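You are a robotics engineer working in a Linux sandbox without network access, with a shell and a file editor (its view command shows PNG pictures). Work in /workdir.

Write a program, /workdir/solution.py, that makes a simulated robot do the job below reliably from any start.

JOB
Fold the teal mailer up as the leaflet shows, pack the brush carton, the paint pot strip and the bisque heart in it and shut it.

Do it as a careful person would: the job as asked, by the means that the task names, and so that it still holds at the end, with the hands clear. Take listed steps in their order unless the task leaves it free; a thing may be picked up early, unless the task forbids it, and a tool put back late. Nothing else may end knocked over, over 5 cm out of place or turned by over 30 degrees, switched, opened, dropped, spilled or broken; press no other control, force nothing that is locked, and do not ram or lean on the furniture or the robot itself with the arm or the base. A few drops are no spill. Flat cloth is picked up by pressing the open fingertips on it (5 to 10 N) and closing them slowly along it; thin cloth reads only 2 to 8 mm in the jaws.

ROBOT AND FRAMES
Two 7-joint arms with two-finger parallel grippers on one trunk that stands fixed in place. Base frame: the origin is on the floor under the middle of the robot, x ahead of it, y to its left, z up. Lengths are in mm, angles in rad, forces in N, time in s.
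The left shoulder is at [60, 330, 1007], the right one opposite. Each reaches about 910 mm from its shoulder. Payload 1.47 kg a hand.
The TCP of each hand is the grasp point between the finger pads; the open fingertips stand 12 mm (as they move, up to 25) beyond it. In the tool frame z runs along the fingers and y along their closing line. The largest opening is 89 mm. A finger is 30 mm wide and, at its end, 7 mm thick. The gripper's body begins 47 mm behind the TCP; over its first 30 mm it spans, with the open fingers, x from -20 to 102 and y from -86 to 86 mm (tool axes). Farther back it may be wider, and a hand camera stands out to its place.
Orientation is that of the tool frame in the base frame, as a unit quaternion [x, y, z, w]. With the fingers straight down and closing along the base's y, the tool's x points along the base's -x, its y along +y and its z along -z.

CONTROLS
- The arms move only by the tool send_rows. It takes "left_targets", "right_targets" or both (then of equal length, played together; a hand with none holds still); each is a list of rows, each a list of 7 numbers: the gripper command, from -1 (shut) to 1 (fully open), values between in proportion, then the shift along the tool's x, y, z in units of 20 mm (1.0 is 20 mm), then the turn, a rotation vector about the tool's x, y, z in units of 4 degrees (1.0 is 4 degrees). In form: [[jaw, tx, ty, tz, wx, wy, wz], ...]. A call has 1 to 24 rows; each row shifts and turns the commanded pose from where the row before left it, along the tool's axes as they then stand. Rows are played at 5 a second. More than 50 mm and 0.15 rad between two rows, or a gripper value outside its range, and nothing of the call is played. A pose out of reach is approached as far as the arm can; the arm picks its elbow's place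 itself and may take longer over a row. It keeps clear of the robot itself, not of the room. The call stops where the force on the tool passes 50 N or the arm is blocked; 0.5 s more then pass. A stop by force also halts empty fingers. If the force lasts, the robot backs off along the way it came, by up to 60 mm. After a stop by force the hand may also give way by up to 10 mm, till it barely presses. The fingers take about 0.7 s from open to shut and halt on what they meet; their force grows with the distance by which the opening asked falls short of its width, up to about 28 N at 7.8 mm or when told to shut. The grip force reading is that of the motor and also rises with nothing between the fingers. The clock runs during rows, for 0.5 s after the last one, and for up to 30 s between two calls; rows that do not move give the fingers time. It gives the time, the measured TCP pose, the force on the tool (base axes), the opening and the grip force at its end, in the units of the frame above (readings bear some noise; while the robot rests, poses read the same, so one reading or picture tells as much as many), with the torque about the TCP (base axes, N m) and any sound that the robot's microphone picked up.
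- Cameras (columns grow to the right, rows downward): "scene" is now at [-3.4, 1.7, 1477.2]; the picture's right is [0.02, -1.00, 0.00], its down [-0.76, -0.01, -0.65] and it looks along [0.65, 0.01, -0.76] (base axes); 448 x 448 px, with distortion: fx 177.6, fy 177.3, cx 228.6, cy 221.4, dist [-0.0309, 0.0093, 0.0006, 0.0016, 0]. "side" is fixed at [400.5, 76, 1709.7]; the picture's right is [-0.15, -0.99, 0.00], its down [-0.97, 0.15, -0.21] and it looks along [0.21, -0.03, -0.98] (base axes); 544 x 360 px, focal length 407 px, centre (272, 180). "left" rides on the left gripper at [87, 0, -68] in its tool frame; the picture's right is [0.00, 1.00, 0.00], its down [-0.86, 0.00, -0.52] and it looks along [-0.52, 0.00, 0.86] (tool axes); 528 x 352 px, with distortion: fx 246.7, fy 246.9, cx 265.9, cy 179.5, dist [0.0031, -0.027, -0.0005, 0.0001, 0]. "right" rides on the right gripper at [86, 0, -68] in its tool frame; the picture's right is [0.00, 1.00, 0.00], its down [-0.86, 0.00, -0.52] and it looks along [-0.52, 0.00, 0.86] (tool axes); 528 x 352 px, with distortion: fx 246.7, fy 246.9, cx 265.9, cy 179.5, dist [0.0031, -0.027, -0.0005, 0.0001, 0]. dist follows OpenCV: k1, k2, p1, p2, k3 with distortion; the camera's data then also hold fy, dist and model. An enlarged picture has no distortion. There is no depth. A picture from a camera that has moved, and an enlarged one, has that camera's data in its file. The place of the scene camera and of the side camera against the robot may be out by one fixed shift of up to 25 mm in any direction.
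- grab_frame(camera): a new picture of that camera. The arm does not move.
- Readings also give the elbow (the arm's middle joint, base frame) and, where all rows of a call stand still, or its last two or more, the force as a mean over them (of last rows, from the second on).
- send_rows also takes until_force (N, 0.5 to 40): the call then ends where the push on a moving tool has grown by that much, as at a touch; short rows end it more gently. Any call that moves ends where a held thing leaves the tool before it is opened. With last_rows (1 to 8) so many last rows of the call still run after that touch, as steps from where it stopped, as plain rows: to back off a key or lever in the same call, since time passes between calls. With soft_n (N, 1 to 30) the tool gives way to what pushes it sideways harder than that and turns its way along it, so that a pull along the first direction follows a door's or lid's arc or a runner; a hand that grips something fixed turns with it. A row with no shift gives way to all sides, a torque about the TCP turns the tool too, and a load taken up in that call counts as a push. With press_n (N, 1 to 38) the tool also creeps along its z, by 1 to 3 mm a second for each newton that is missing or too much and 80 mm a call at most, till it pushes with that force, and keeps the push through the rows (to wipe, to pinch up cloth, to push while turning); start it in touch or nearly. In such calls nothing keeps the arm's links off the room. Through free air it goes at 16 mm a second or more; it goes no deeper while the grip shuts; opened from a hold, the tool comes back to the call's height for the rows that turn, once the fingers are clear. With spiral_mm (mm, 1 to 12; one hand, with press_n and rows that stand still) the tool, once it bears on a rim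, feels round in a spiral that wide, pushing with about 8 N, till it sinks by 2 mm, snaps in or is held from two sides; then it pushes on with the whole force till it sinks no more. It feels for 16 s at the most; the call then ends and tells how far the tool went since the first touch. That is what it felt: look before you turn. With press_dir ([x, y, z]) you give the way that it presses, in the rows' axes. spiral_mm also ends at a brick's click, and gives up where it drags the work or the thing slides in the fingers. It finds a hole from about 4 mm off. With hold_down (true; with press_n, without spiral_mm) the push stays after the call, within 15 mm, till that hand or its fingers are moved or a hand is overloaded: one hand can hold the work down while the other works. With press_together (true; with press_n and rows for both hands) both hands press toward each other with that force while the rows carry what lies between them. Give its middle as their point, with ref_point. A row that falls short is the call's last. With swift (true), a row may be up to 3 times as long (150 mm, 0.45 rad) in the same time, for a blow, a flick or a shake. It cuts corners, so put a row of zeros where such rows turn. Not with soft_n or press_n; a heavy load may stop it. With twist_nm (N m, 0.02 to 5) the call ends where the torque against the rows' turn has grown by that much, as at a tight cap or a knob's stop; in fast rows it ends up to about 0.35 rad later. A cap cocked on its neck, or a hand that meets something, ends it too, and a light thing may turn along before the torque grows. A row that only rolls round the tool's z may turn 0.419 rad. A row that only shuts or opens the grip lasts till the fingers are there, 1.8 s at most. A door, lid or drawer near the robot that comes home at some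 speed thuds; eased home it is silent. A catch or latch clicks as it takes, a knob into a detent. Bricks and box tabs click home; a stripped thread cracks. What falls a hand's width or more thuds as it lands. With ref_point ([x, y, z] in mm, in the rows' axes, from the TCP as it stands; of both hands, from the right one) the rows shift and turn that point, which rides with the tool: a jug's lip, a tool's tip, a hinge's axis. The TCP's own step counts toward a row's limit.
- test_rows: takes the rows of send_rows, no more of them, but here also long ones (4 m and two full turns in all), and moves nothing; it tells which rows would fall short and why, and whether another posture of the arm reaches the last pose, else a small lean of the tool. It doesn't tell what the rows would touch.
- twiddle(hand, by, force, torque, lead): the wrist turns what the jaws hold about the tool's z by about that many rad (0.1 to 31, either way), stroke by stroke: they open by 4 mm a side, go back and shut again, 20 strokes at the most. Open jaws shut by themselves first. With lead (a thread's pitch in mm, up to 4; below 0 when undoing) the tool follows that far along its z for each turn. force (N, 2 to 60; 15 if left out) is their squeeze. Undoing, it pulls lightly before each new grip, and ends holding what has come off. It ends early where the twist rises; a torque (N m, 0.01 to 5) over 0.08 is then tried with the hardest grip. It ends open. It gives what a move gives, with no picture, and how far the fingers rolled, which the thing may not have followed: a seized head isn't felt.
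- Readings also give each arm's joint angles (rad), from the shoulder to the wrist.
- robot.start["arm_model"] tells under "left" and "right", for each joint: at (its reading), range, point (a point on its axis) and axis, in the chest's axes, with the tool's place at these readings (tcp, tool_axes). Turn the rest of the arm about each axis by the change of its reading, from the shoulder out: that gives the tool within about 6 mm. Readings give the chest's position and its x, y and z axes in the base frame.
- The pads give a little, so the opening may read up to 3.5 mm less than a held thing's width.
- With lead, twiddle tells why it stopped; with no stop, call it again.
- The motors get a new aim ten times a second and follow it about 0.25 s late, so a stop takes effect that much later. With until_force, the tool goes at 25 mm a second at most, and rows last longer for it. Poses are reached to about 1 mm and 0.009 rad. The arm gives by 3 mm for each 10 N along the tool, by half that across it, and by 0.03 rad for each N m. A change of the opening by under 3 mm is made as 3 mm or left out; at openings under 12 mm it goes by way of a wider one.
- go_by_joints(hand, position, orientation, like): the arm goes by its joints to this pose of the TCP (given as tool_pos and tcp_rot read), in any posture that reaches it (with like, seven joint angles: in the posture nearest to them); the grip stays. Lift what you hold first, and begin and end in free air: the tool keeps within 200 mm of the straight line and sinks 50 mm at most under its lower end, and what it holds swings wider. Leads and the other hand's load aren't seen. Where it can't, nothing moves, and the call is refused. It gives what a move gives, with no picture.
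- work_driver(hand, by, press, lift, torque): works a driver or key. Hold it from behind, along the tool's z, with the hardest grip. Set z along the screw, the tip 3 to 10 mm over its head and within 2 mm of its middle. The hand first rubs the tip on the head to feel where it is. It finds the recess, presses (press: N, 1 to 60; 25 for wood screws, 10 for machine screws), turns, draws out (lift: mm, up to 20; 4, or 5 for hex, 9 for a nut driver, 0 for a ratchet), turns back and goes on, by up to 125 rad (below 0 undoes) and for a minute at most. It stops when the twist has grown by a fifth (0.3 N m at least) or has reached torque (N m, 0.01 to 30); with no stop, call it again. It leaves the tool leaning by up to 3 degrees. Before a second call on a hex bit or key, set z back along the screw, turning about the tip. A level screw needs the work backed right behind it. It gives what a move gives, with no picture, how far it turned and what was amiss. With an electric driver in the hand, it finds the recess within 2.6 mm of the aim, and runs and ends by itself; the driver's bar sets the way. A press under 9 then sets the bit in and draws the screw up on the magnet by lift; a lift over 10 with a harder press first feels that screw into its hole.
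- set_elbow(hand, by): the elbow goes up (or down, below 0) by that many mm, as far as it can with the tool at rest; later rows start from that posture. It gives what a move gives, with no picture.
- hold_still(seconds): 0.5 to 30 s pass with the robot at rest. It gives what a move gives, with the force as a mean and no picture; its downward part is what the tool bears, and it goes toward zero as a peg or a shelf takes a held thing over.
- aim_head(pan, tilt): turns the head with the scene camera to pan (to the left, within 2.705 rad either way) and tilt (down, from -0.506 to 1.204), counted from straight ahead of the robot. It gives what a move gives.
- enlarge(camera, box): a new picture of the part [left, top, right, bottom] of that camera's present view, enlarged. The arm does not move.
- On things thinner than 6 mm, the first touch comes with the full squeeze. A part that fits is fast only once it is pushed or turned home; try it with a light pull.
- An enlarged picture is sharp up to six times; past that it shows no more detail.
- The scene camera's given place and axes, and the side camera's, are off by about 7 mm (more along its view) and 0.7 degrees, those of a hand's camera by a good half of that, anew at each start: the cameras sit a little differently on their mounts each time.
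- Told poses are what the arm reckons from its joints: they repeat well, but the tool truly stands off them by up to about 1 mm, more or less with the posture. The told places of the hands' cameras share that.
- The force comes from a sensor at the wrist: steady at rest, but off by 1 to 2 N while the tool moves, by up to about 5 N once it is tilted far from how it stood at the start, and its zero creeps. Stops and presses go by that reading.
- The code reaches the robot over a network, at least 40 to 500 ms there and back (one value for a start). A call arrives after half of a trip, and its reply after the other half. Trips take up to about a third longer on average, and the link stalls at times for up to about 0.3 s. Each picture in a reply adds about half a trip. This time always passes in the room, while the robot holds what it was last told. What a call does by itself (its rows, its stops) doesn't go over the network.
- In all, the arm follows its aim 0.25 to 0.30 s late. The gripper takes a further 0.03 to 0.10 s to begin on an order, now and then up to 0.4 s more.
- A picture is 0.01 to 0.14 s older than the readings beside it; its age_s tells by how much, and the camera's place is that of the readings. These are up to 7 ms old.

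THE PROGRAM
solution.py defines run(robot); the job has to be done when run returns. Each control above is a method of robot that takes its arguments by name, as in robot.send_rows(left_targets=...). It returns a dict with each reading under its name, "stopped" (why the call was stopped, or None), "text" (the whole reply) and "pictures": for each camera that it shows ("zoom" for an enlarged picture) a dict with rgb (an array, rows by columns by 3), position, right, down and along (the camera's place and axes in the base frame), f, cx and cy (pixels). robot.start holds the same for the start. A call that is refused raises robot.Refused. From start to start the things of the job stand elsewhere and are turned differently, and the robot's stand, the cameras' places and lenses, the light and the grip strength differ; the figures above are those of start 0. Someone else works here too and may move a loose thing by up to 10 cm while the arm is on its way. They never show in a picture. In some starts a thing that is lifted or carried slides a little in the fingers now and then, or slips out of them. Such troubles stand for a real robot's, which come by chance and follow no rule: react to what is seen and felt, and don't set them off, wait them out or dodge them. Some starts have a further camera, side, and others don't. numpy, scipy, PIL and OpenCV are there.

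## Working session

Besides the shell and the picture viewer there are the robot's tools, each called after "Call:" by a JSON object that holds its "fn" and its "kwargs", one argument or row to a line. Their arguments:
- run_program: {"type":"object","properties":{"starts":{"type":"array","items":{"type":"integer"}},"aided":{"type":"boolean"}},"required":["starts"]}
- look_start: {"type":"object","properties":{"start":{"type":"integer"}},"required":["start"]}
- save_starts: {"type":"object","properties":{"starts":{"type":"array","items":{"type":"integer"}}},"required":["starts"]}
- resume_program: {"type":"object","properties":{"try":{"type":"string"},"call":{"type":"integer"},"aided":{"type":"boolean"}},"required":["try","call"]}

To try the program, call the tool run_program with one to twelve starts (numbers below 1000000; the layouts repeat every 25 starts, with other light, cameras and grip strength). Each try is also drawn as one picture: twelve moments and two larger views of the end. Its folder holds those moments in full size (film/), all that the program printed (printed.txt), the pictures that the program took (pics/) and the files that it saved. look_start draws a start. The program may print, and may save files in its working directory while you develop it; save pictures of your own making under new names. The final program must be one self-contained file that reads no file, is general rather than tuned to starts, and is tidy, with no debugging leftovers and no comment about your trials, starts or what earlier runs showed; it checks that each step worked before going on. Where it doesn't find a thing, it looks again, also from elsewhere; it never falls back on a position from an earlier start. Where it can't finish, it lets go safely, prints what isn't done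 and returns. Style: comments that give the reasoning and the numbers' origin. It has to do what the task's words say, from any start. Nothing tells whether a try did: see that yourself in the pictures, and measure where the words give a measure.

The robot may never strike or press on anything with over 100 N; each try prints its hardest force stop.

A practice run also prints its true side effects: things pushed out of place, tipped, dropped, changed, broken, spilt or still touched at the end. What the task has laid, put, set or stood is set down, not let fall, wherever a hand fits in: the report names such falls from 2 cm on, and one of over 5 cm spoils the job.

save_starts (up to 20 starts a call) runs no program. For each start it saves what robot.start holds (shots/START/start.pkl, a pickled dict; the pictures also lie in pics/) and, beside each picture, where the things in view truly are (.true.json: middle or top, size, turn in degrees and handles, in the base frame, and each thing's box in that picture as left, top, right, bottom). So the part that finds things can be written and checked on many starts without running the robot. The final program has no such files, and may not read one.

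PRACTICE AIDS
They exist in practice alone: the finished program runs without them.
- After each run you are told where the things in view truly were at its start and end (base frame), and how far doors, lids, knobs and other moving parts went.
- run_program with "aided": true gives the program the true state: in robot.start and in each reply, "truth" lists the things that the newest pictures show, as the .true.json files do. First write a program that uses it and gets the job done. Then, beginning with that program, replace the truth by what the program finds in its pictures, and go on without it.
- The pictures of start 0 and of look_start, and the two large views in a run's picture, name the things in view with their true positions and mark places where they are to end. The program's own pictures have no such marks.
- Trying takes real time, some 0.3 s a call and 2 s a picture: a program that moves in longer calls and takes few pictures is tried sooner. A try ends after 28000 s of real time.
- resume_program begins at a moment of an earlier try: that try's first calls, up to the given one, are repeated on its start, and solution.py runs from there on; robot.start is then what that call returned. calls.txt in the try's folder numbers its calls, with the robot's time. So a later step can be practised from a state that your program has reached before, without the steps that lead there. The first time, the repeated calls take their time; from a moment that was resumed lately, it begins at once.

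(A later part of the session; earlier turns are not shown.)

```bash
cd /workdir && cat src/p2.py src/p3.py
```

```text
# ------------------------------------------------------------ the mailer's model

# The blank as it lies flat, in the box frame; sizes measured on close-up pictures of it.
# A crease's angle is 0 when flat and 90 when folded as the leaflet shows.
CARD = 3.0  # thickness; the creases lie half way through it
WALL_X, EAR_Y, SIDE_Y, WING_Y = 45.5, 80.0, 83.2, 72.0  # creases of front/back wall, ears, side walls, wings
LID_X, FLAP_X = 102.9, 190.3  # creases of the lid and its tuck flap

Panel = namedtuple("Panel", "parent hinge axis outline")


def blank_panels():
    def whole(half):
        return np.array(half + [(x, -y) for x, y in half[::-1]])

    ear = np.array([(48.5, EAR_Y), (48.5, 116), (50, 119), (53, 120), (83.5, 120), (98.4, 95), (99, EAR_Y)])
    wing = np.array([(104.8, WING_Y), (105.5, 77.5), (108, 85), (113, 94), (121.5, 103.5), (131, 112),
                     (141.8, 119), (165.5, 119), (182, WING_Y)])
    panels = {
        "floor": Panel(None, 0 * X, Z, whole([(-WALL_X, SIDE_Y), (WALL_X, SIDE_Y)])),
        "front": Panel("floor", -WALL_X * X, Y,
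                       whole([(-90.7, 0.1), (-94, 7.8), (-101.7, 11), (-101.7, EAR_Y), (-WALL_X, EAR_Y)])),
        "back": Panel("floor", WALL_X * X, -Y, whole([(WALL_X, EAR_Y), (LID_X, EAR_Y)])),
        "lid": Panel("back", LID_X * X, -Y, whole([(LID_X, WING_Y), (FLAP_X, WING_Y)])),
        "flap": Panel("lid", FLAP_X * X, -Y, whole([(FLAP_X, 66.5), (220, 66.5), (229, 64), (236, 57.5), (239, 48)])),
    }
    for side, s in (("left", 1), ("right", -1)):
        for name, parent, y, outline in (
                ("front ear", "front", EAR_Y, ear * (-1, 1)),
                ("back ear", "back", EAR_Y, ear),
                ("wall", "floor", SIDE_Y, [(-46.5, SIDE_Y), (46.5, SIDE_Y), (46.5, 140.3), (-46.5, 140.3)]),
                ("top", f"{side} wall", 140.3, [(-42.3, 140.3), (42.3, 140.3), (42, 147.1), (-42, 147.1)]),
                ("inner", f"{side} top", 147.1, [(-42, 147.1), (42, 147.1), (39.2, 200.7), (-39.2, 200.7)]),
                ("wing", "lid", WING_Y, wing)):
            panels[f"{side} {name}"] = Panel(parent, s * y * Y, s * X, np.array(outline) * (1, s))
    return panels


PANELS = blank_panels()


def flat_blank(frame):
    """A mailer's state: its frame's four numbers and the angle of each panel's crease."""
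    return {**frame._asdict(), **dict.fromkeys(PANELS, 0.0)}


def frame_of(box):
    return Frame(*(box[key] for key in Frame._fields))


def at_height(points, z):
    points = np.asarray(points, float)
    return np.concatenate([points, np.full(points.shape[:-1] + (1,), z)], -1)


def panel_places(box):
    """For each panel, the turn and shift that take it from the flat blank to the base frame."""
    places = {None: (rotation(Z, box["yaw"]), np.array(frame_of(box)[:3]))}
    for name, panel in PANELS.items():
        turn, shift = places[panel.parent]
        fold, hinge = rotation(panel.axis, box[name]), panel.hinge + CARD / 2 * Z
        places[name] = turn @ fold, turn @ (hinge - fold @ hinge) + shift
    return [np.array(part) for part in zip(*list(places.values())[1:])]


class Card:
    """The mailer's surfaces: teal faces and brown cut edges."""

    def __init__(self):
        self.corners = [at_height(panel.outline, z) for panel in PANELS.values() for z in (0, CARD)]
        self.labels = np.full((512, 512), -1, np.int32)  # which panel lies at (X + 256, Y + 256)
        for number, panel in enumerate(PANELS.values()):
            cv2.fillPoly(self.labels, [np.int32(panel.outline[:, ::-1].round() + 256)], number)
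        cuts = [(number, *cut) for number, name in enumerate(PANELS) for cut in self.cuts_of(name)]
        self.cut_panel, self.cut_quad, self.cut_normal = map(np.array, zip(*cuts))

    def label_at(self, points):
        cells = np.clip(np.nan_to_num(points[..., :2]).round() + 256, 0, 511).astype(int)
        return self.labels[cells[..., 0], cells[..., 1]]

    def cuts_of(self, name):
        """Short pieces of a panel's outline that aren't creases, with their outward normals."""
        outline, names = PANELS[name].outline, list(PANELS)
        joined = [i for i, other in enumerate(names) if other == PANELS[name].parent or PANELS[other].parent == name]
        sense = np.sign(cv2.contourArea(np.float32(outline), oriented=True))
        for a, b in zip(outline, np.roll(outline, -1, 0)):
            normal = np.cross(unit([*(b - a), 0]), Z) * sense
            ends = np.linspace(a, b, int(np.linalg.norm(b - a) / 10) + 2)
            for p, q in zip(ends, ends[1:]):
                if self.label_at((p + q) / 2 + 2 * normal[:2]) not in joined:
                    yield [(*p, 0), (*q, 0), (*q, CARD), (*p, CARD)], normal

    def surfaces(self, box):
        """The faces and the cut edges as polygons in the base frame."""
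        turns, shifts = panel_places(box)
        faces = [corners @ turns[i // 2].T + shifts[i // 2] for i, corners in enumerate(self.corners)]
        return faces, self.cut_quad @ turns[self.cut_panel].swapaxes(1, 2) + shifts[self.cut_panel, None]

    def cuts_seen(self, box, eye):
        """Which cut edges face the eye and aren't behind a panel."""
        turns, shifts = panel_places(box)
        normals = (turns[self.cut_panel] @ self.cut_normal[..., None])[..., 0]
        middles = self.surfaces(box)[1].mean(1) + normals
        seen = ((eye - middles) * normals).sum(1) > 0
        for number, (turn, shift) in enumerate(zip(turns, shifts)):
            start, end = (middles - shift) @ turn - CARD / 2 * Z, (eye - shift) @ turn - CARD / 2 * Z
            share = start[:, 2] / (start[:, 2] - end[2] + 1e-9)  # where the ray meets the panel's plane
            hit = self.label_at(start + share[:, None] * (end - start)) == number
            seen &= ~(hit & (share > 0) & (share < 1) & (self.cut_panel != number))
        return seen


MAILER = Card()


# --------------------------------------------------------------------- pictures

def balanced(rgb):
    """Colours as shares of the picture's white, which is taken from its bright, dull parts."""
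    rgb = rgb.astype(np.float32)
    sample = rgb[::4, ::4].reshape(-1, 3)
    dull = sample[np.ptp(sample, axis=1) <= 0.3 * sample.max(1)]
    if len(dull) < 50:
        return rgb / 200
    return rgb / np.maximum(np.median(dull[dull.sum(1) >= np.percentile(dull.sum(1), 70)], axis=0), 1)


def teal_share(rgb):
    """How much of each pixel is teal. The excess of green over red mixes linearly across an
    outline, so it is set against its peak nearby; teal in deep shade is told by its ratio."""
    red, green, blue = cv2.split(cv2.GaussianBlur(rgb, (0, 0), 0.6))
    excess = green - red - np.abs(blue - green)
    ratio = excess / (green + 0.04)
    near = np.ones((7, 7), np.uint8)
    share = excess / np.maximum(cv2.dilate(excess, near), 0.02) * (cv2.dilate(ratio, near) > 0.3)
    return np.clip(np.maximum(2 * share - 0.5, 5 * ratio - 1.75), 0, 1)


class View:
    """One picture, freed of distortion and colour cast, with the robot's own arms masked.
    `mount` is its camera's error: a shift and a turn in the camera's axes."""

    def __init__(self, picture, mount, balls):
        self.mount = mount
        self.given = np.array(picture["position"]), np.column_stack([picture[k] for k in ("right", "down", "along")])
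        self.focal = np.array([picture["f"], picture.get("fy", picture["f"])])
        self.centre = np.array([picture["cx"], picture["cy"]]) - 0.5  # OpenCV counts from the first pixel's middle
        rgb = np.asarray(picture["rgb"])
        self.size = np.array(rgb.shape[1::-1])
        inside = np.ones(rgb.shape[:2], np.float32)
        if picture.get("dist") is not None:
            lens = np.array([[self.focal[0], 0, self.centre[0]], [0, self.focal[1], self.centre[1]], [0, 0, 1]])
            rgb, inside = (cv2.undistort(image, lens, np.array(picture["dist"], float)) for image in (rgb, inside))
        self.rgb = balanced(rgb)
        self.teal = teal_share(self.rgb)
        self.clear = np.float32((inside > 0.99) & ~self.hidden_by(balls))

    @property
    def eye(self):
        return self.given[0] + self.given[1] @ self.mount[:3]

    @property
    def axes(self):
        return self.given[1] @ rotation(self.mount[3:])

    def hidden_by(self, balls):
        columns, rows = np.meshgrid(*(np.arange(1.5, n, 4) for n in self.size))
        rays = at_height((np.stack([columns, rows], -1) - self.centre) / self.focal, 1) @ self.axes.T
        rays /= np.linalg.norm(rays, axis=-1, keepdims=True)
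        offsets = balls[:, :3] - self.eye
        tangent = (offsets ** 2).sum(1) - balls[:, 3] ** 2
        outside = tangent > 0  # a hand's camera sits inside its own ball
        hidden = (rays @ offsets[outside].T > np.sqrt(tangent[outside])).any(-1)
        return cv2.resize(np.float32(hidden), tuple(self.size)) > 0.2

    def project(self, points):
        local = (points - self.eye) @ self.axes
        return self.centre + self.focal * local[..., :2] / np.maximum(local[..., 2:], 5)

    def sample(self, image, points):
        """The image's values at base-frame points (rows, columns, 3), and where they are seen."""
        pixels = np.float32(np.clip(self.project(points), -10, 1e4))
        values, seen = (cv2.remap(source, pixels, None, cv2.INTER_LINEAR) for source in (image, self.clear))
        return values, (seen > 0.99) & ((points - self.eye) @ self.axes[:, 2] > 5)


class Sheet:
    """A view at a chosen grain (mm a pixel), against which the model is drawn and compared."""

    def __init__(self, view, box, grain):
        self.view = view
        self.distance = np.linalg.norm(view.eye - frame_of(box)[:3])
        self.size = tuple(np.int32(view.size * min(1, self.distance / view.focal[0] / grain)))
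        self.teal, clear = (cv2.resize(image, self.size, interpolation=cv2.INTER_AREA)
                            for image in (view.teal, view.clear))
        self.clear = np.float32(clear > 0.99)
        self.cuts = MAILER.cuts_seen(box, view.eye)

    def draw(self, box):
        """The teal that the model would show; drawn three times as fine for smooth outlines."""
        faces, quads = MAILER.surfaces(box)
        scale = 3 * np.array(self.size) / self.view.size
        pixels = self.view.project(np.vstack(faces + [quads[self.cuts].reshape(-1, 3)]))
        pixels = np.int32(np.clip((pixels + 0.5) * scale - 0.5, -1e4, 1e4) * 16)
        *faces, quads = np.split(pixels, np.cumsum([len(face) for face in faces]))
        canvas = np.zeros((3 * self.size[1], 3 * self.size[0]), np.uint8)
        for face in faces:
            cv2.fillPoly(canvas, [face], 255, shift=4)
        cv2.fillPoly(canvas, list(quads.reshape(-1, 4, 2)), 0, shift=4)
        return np.float32(cv2.resize(canvas, self.size, interpolation=cv2.INTER_AREA)) / 255

    def error(self, box):
        # The factor makes a whole outline count as a measurement good to about 0.2 pixels.
        return 0.3 * cv2.GaussianBlur((self.draw(box) - self.teal) * self.clear, (0, 0), 1.0).ravel()


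def fit(box, views, spreads, mounts=(), grains=(8, 3, 1.2)):
    """Adjust the box's numbers named in `spreads`, and the camera mounts, till the model looks
    like the views (Gauss-Newton, coarse to fine). Each number is drawn towards its first value
    according to its spread, so that one which no view shows stays as it is.
    Gives the standard error of each of the box's numbers."""
    # (owner, key, spread, change that moves the picture by about a millimetre)
    unknowns = [(box, key, spread, 0.4 if key == "yaw" else 1.0) for key, spread in spreads.items()]
    for mount, shift, turn in mounts:
        unknowns += [(mount, i, shift, 1.0) if i < 3 else (mount, i, turn, 0.12) for i in range(6)]
    first = np.array([owner[key] for owner, key, _, _ in unknowns])
    stiffness = np.array([spread ** -2.0 for _, _, spread, _ in unknowns])
    for grain in grains:
        for _ in range(15 if grain > 2 else 6):
            normal = np.diag(stiffness)
            pull = stiffness * (first - [owner[key] for owner, key, _, _ in unknowns])
            for sheet in (Sheet(view, box, grain) for view in views):
                slopes = {}
                for i, (owner, key, _, size) in enumerate(unknowns):
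                    if owner is box or owner is sheet.view.mount:
                        value, change = owner[key], 0.6 * grain * size
                        owner[key] = value + change
                        ahead = sheet.error(box)
                        owner[key] = value - change
                        slopes[i] = (ahead - sheet.error(box)) / (2 * change)
                        owner[key] = value
                used, slope = list(slopes), np.array(list(slopes.values()))
                normal[np.ix_(used, used)] += slope @ slope.T
                pull[used] -= slope @ sheet.error(box)
            step = np.linalg.solve(normal, pull)
            for (owner, key, _, _), change in zip(unknowns, step):
                owner[key] += change
            if all(abs(change) < 0.12 * grain * size for (*_, size), change in zip(unknowns, step)):
                break
    return dict(zip(spreads, np.sqrt(np.diag(np.linalg.inv(normal)))))


def misfit(box, views):
    """The mean gap between the model's outline and the teal near it in the views, in mm."""
    wrong = length = 0
    for sheet in (Sheet(view, box, 2) for view in views):
        drawn = sheet.draw(box)
        outline = cv2.morphologyEx(np.uint8(drawn > 0.5), cv2.MORPH_GRADIENT, np.ones((3, 3), np.uint8))
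        near = cv2.dilate(outline, np.ones((13, 13), np.uint8)) * sheet.clear
        wrong += ((np.abs(drawn - sheet.teal) > 0.6) * near).sum()
        length += (outline * sheet.clear).sum() / 2
    return 2 * wrong / length if length > 50 else np.inf


def grid(frame, x_range, y_range, cell):
    """Base-frame points on a grid in the frame's plane; rows run along its X, columns along its Y."""
    xs, ys = (np.arange(low, high + cell / 2, cell) for low, high in (x_range, y_range))
    return frame.to_base(at_height(np.stack(np.meshgrid(xs, ys, indexing="ij"), -1), 0))


def outline_of(box, frame, x_range, y_range, cell):
    """The box as seen from straight above, as a mask on grid(frame, ...)."""
    mask = np.zeros(grid(frame, x_range, y_range, cell).shape[:2], np.uint8)
    for face in MAILER.surfaces(box)[0]:
        cells = (frame.to_local(face)[:, :2] - (x_range[0], y_range[0])) / cell
        cv2.fillPoly(mask, [np.int32(cells[:, ::-1].round())], 1)
    return mask


def search_blank(views, z):
    """The flat blank's rough frame: its outline is slid and turned over a plan view of all that is teal."""
    points = grid(Frame(0, 0, z, 0), (250, 1000), (-600, 600), 6)
    votes = [(2 * teal - 1) * seen for teal, seen in (view.sample(view.teal, points) for view in views)]
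    plan = np.float32(np.sum(votes, 0) / np.maximum(np.count_nonzero(votes, axis=0), 1))
    best = (-np.inf,)
    for yaw in range(-180, 180, 10):
        inside = outline_of(flat_blank(Frame(0, 0, 0, yaw)), Frame(0, 0, 0, 0), (-282, 282), (-282, 282), 6)
        pattern = np.float32(2.0 * inside - cv2.dilate(inside, np.ones((9, 9), np.uint8)))  # with a rim that isn't teal
        score = cv2.filter2D(plan, -1, pattern / np.abs(pattern).sum(), borderType=cv2.BORDER_CONSTANT)
        best = max(best, (score.max(), *points.reshape(-1, 3)[score.argmax()], yaw))
    return Frame(*best[1:]) if best[0] > 0.45 else None


class Eyes:
    """The cameras, with what has been learnt of how each sits on its mount."""

    def __init__(self, bot):
        self.bot = bot
        self.mounts = {camera: np.zeros(6) for camera in ("scene", "left", "right")}
        self.overview = None  # the scene camera's whole picture, since the head last moved

    def view(self, camera, picture):
        return View(picture, self.mounts[camera], np.vstack([hand.balls() for hand in self.bot.hands]))

    def grab(self, camera):
        return self.view(camera, self.bot.call("grab_frame", camera=camera)["pictures"][camera])

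    def aim_head(self, point):
        x, y, z = point - np.array(self.bot.robot.start["pictures"]["scene"]["position"])
        self.bot.call("aim_head", pan=float(np.arctan2(y, x)), tilt=float(np.arctan2(-z, np.hypot(x, y))))
        self.overview = self.grab("scene")

    def zoom(self, point, radius):
        """The scene camera's enlarged picture of what lies within the radius of a point."""
        middle = self.overview.project(point)
        half = radius * self.overview.focal / ((point - self.overview.eye) @ self.overview.axes[:, 2])
        box = np.clip([middle - half, middle + half], 0, self.overview.size).ravel()
        return self.view("scene", self.bot.call("enlarge", camera="scene", box=box.astype(int).tolist())["pictures"]["zoom"])


# ------------------------------------------------------------------- the survey

USUAL_TABLE = 750  # only a first guess at the table's height; it is measured by touch
LOOK_HEIGHT = 275  # fingertips above the table; a hand camera then sees the whole blank
LOOK_SWIVEL = 35
# Spreads of the camera mounts (mm, degrees), from the robot's description.
HAND_MOUNT, HEAD_MOUNT = (4, 0.4), (15, 0.7)


def reachable(hand, pose):
    """The pose in the base frame, drawn towards the shoulder till it is in reach, and a posture for it."""
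    aim = hand.to_base(pose)
    for _ in range(30):
        joints = hand.arm.posture(aim, LOOK_SWIVEL)
        if joints is not None and joints[Arm.ELBOW] > 1.0:  # the elbow stays well bent
            return joints, aim
        x, y = aim[:2] + 15 * unit(hand.arm.shoulder[:2] - aim[:2])
        aim = aim._replace(x=x, y=y)
    raise Failed(f"the {hand.name} hand cannot reach a place to look from")


def locate_blank(bot, eyes):
    """The blank to within a centimetre: from the first pictures, else with the hands drawn aside."""
    views = [eyes.view(camera, bot.robot.start["pictures"][camera]) for camera in eyes.mounts]
    for y in (0, 300, -300, None):
        frame = search_blank(views, USUAL_TABLE)
        if frame:
            box = flat_blank(frame)
            fit(box, views, dict(x=50, y=50, z=30, yaw=15), grains=(8, 3))
            return box
        if y is None:
            raise Failed("the mailer is nowhere to be seen")
        bot.frame = Frame(0, 0, USUAL_TABLE, 0)
        for hand in bot.hands:
            hand.jump(*reachable(hand, Pose(450, 330, LOOK_HEIGHT + 50, 200, 0, 0, OPEN)))
        eyes.aim_head(np.array([600, y, USUAL_TABLE]))
        views = [eyes.overview, eyes.grab("left"), eyes.grab("right")]


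def calibrate(bot, eyes, box):
    """Learn each camera's mount from the blank, which is a flat target of known size. The wrists
    roll between pictures, so a mount's error shows as a shift that turns with the hand.
    Height can't be told from the mounts' errors that way, so it is felt. Gives the views."""
    middle = frame_of(box).to_base([60, 0, 0])
    bot.frame = Frame(*middle, 0)
    eyes.aim_head(middle)
    views = []
    for spin in (190, 270, 450):
        for hand in sorted(bot.hands, key=lambda hand: hand.pose.y):  # the one in the other's way first
            hand.jump(*reachable(hand, Pose(-60, 190, LOOK_HEIGHT, spin, 0, 0, OPEN)))
        views += [eyes.grab("left"), eyes.grab("right")]
    views.append(eyes.zoom(middle, 250))

    bot.frame = frame_of(box)._replace(yaw=0)
    hand = bot.left if box["y"] > 0 else bot.right
    hand.go(Pose(0, 30, 90, w=0), Pose(z=25))
    if not hand.go(Pose(z=-15), step=3, until_force=2):
        raise Failed("the table is not at the height at which it was seen")
    box["z"] += hand.true_pose.z - CARD
    hand.go(Pose(z=110))
    views.append(eyes.grab(hand.name))
    mounts = [(mount, *(HEAD_MOUNT if camera == "scene" else HAND_MOUNT)) for camera, mount in eyes.mounts.items()]
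    fit(box, views, dict(x=50, y=50, yaw=15), mounts)
    return views
```

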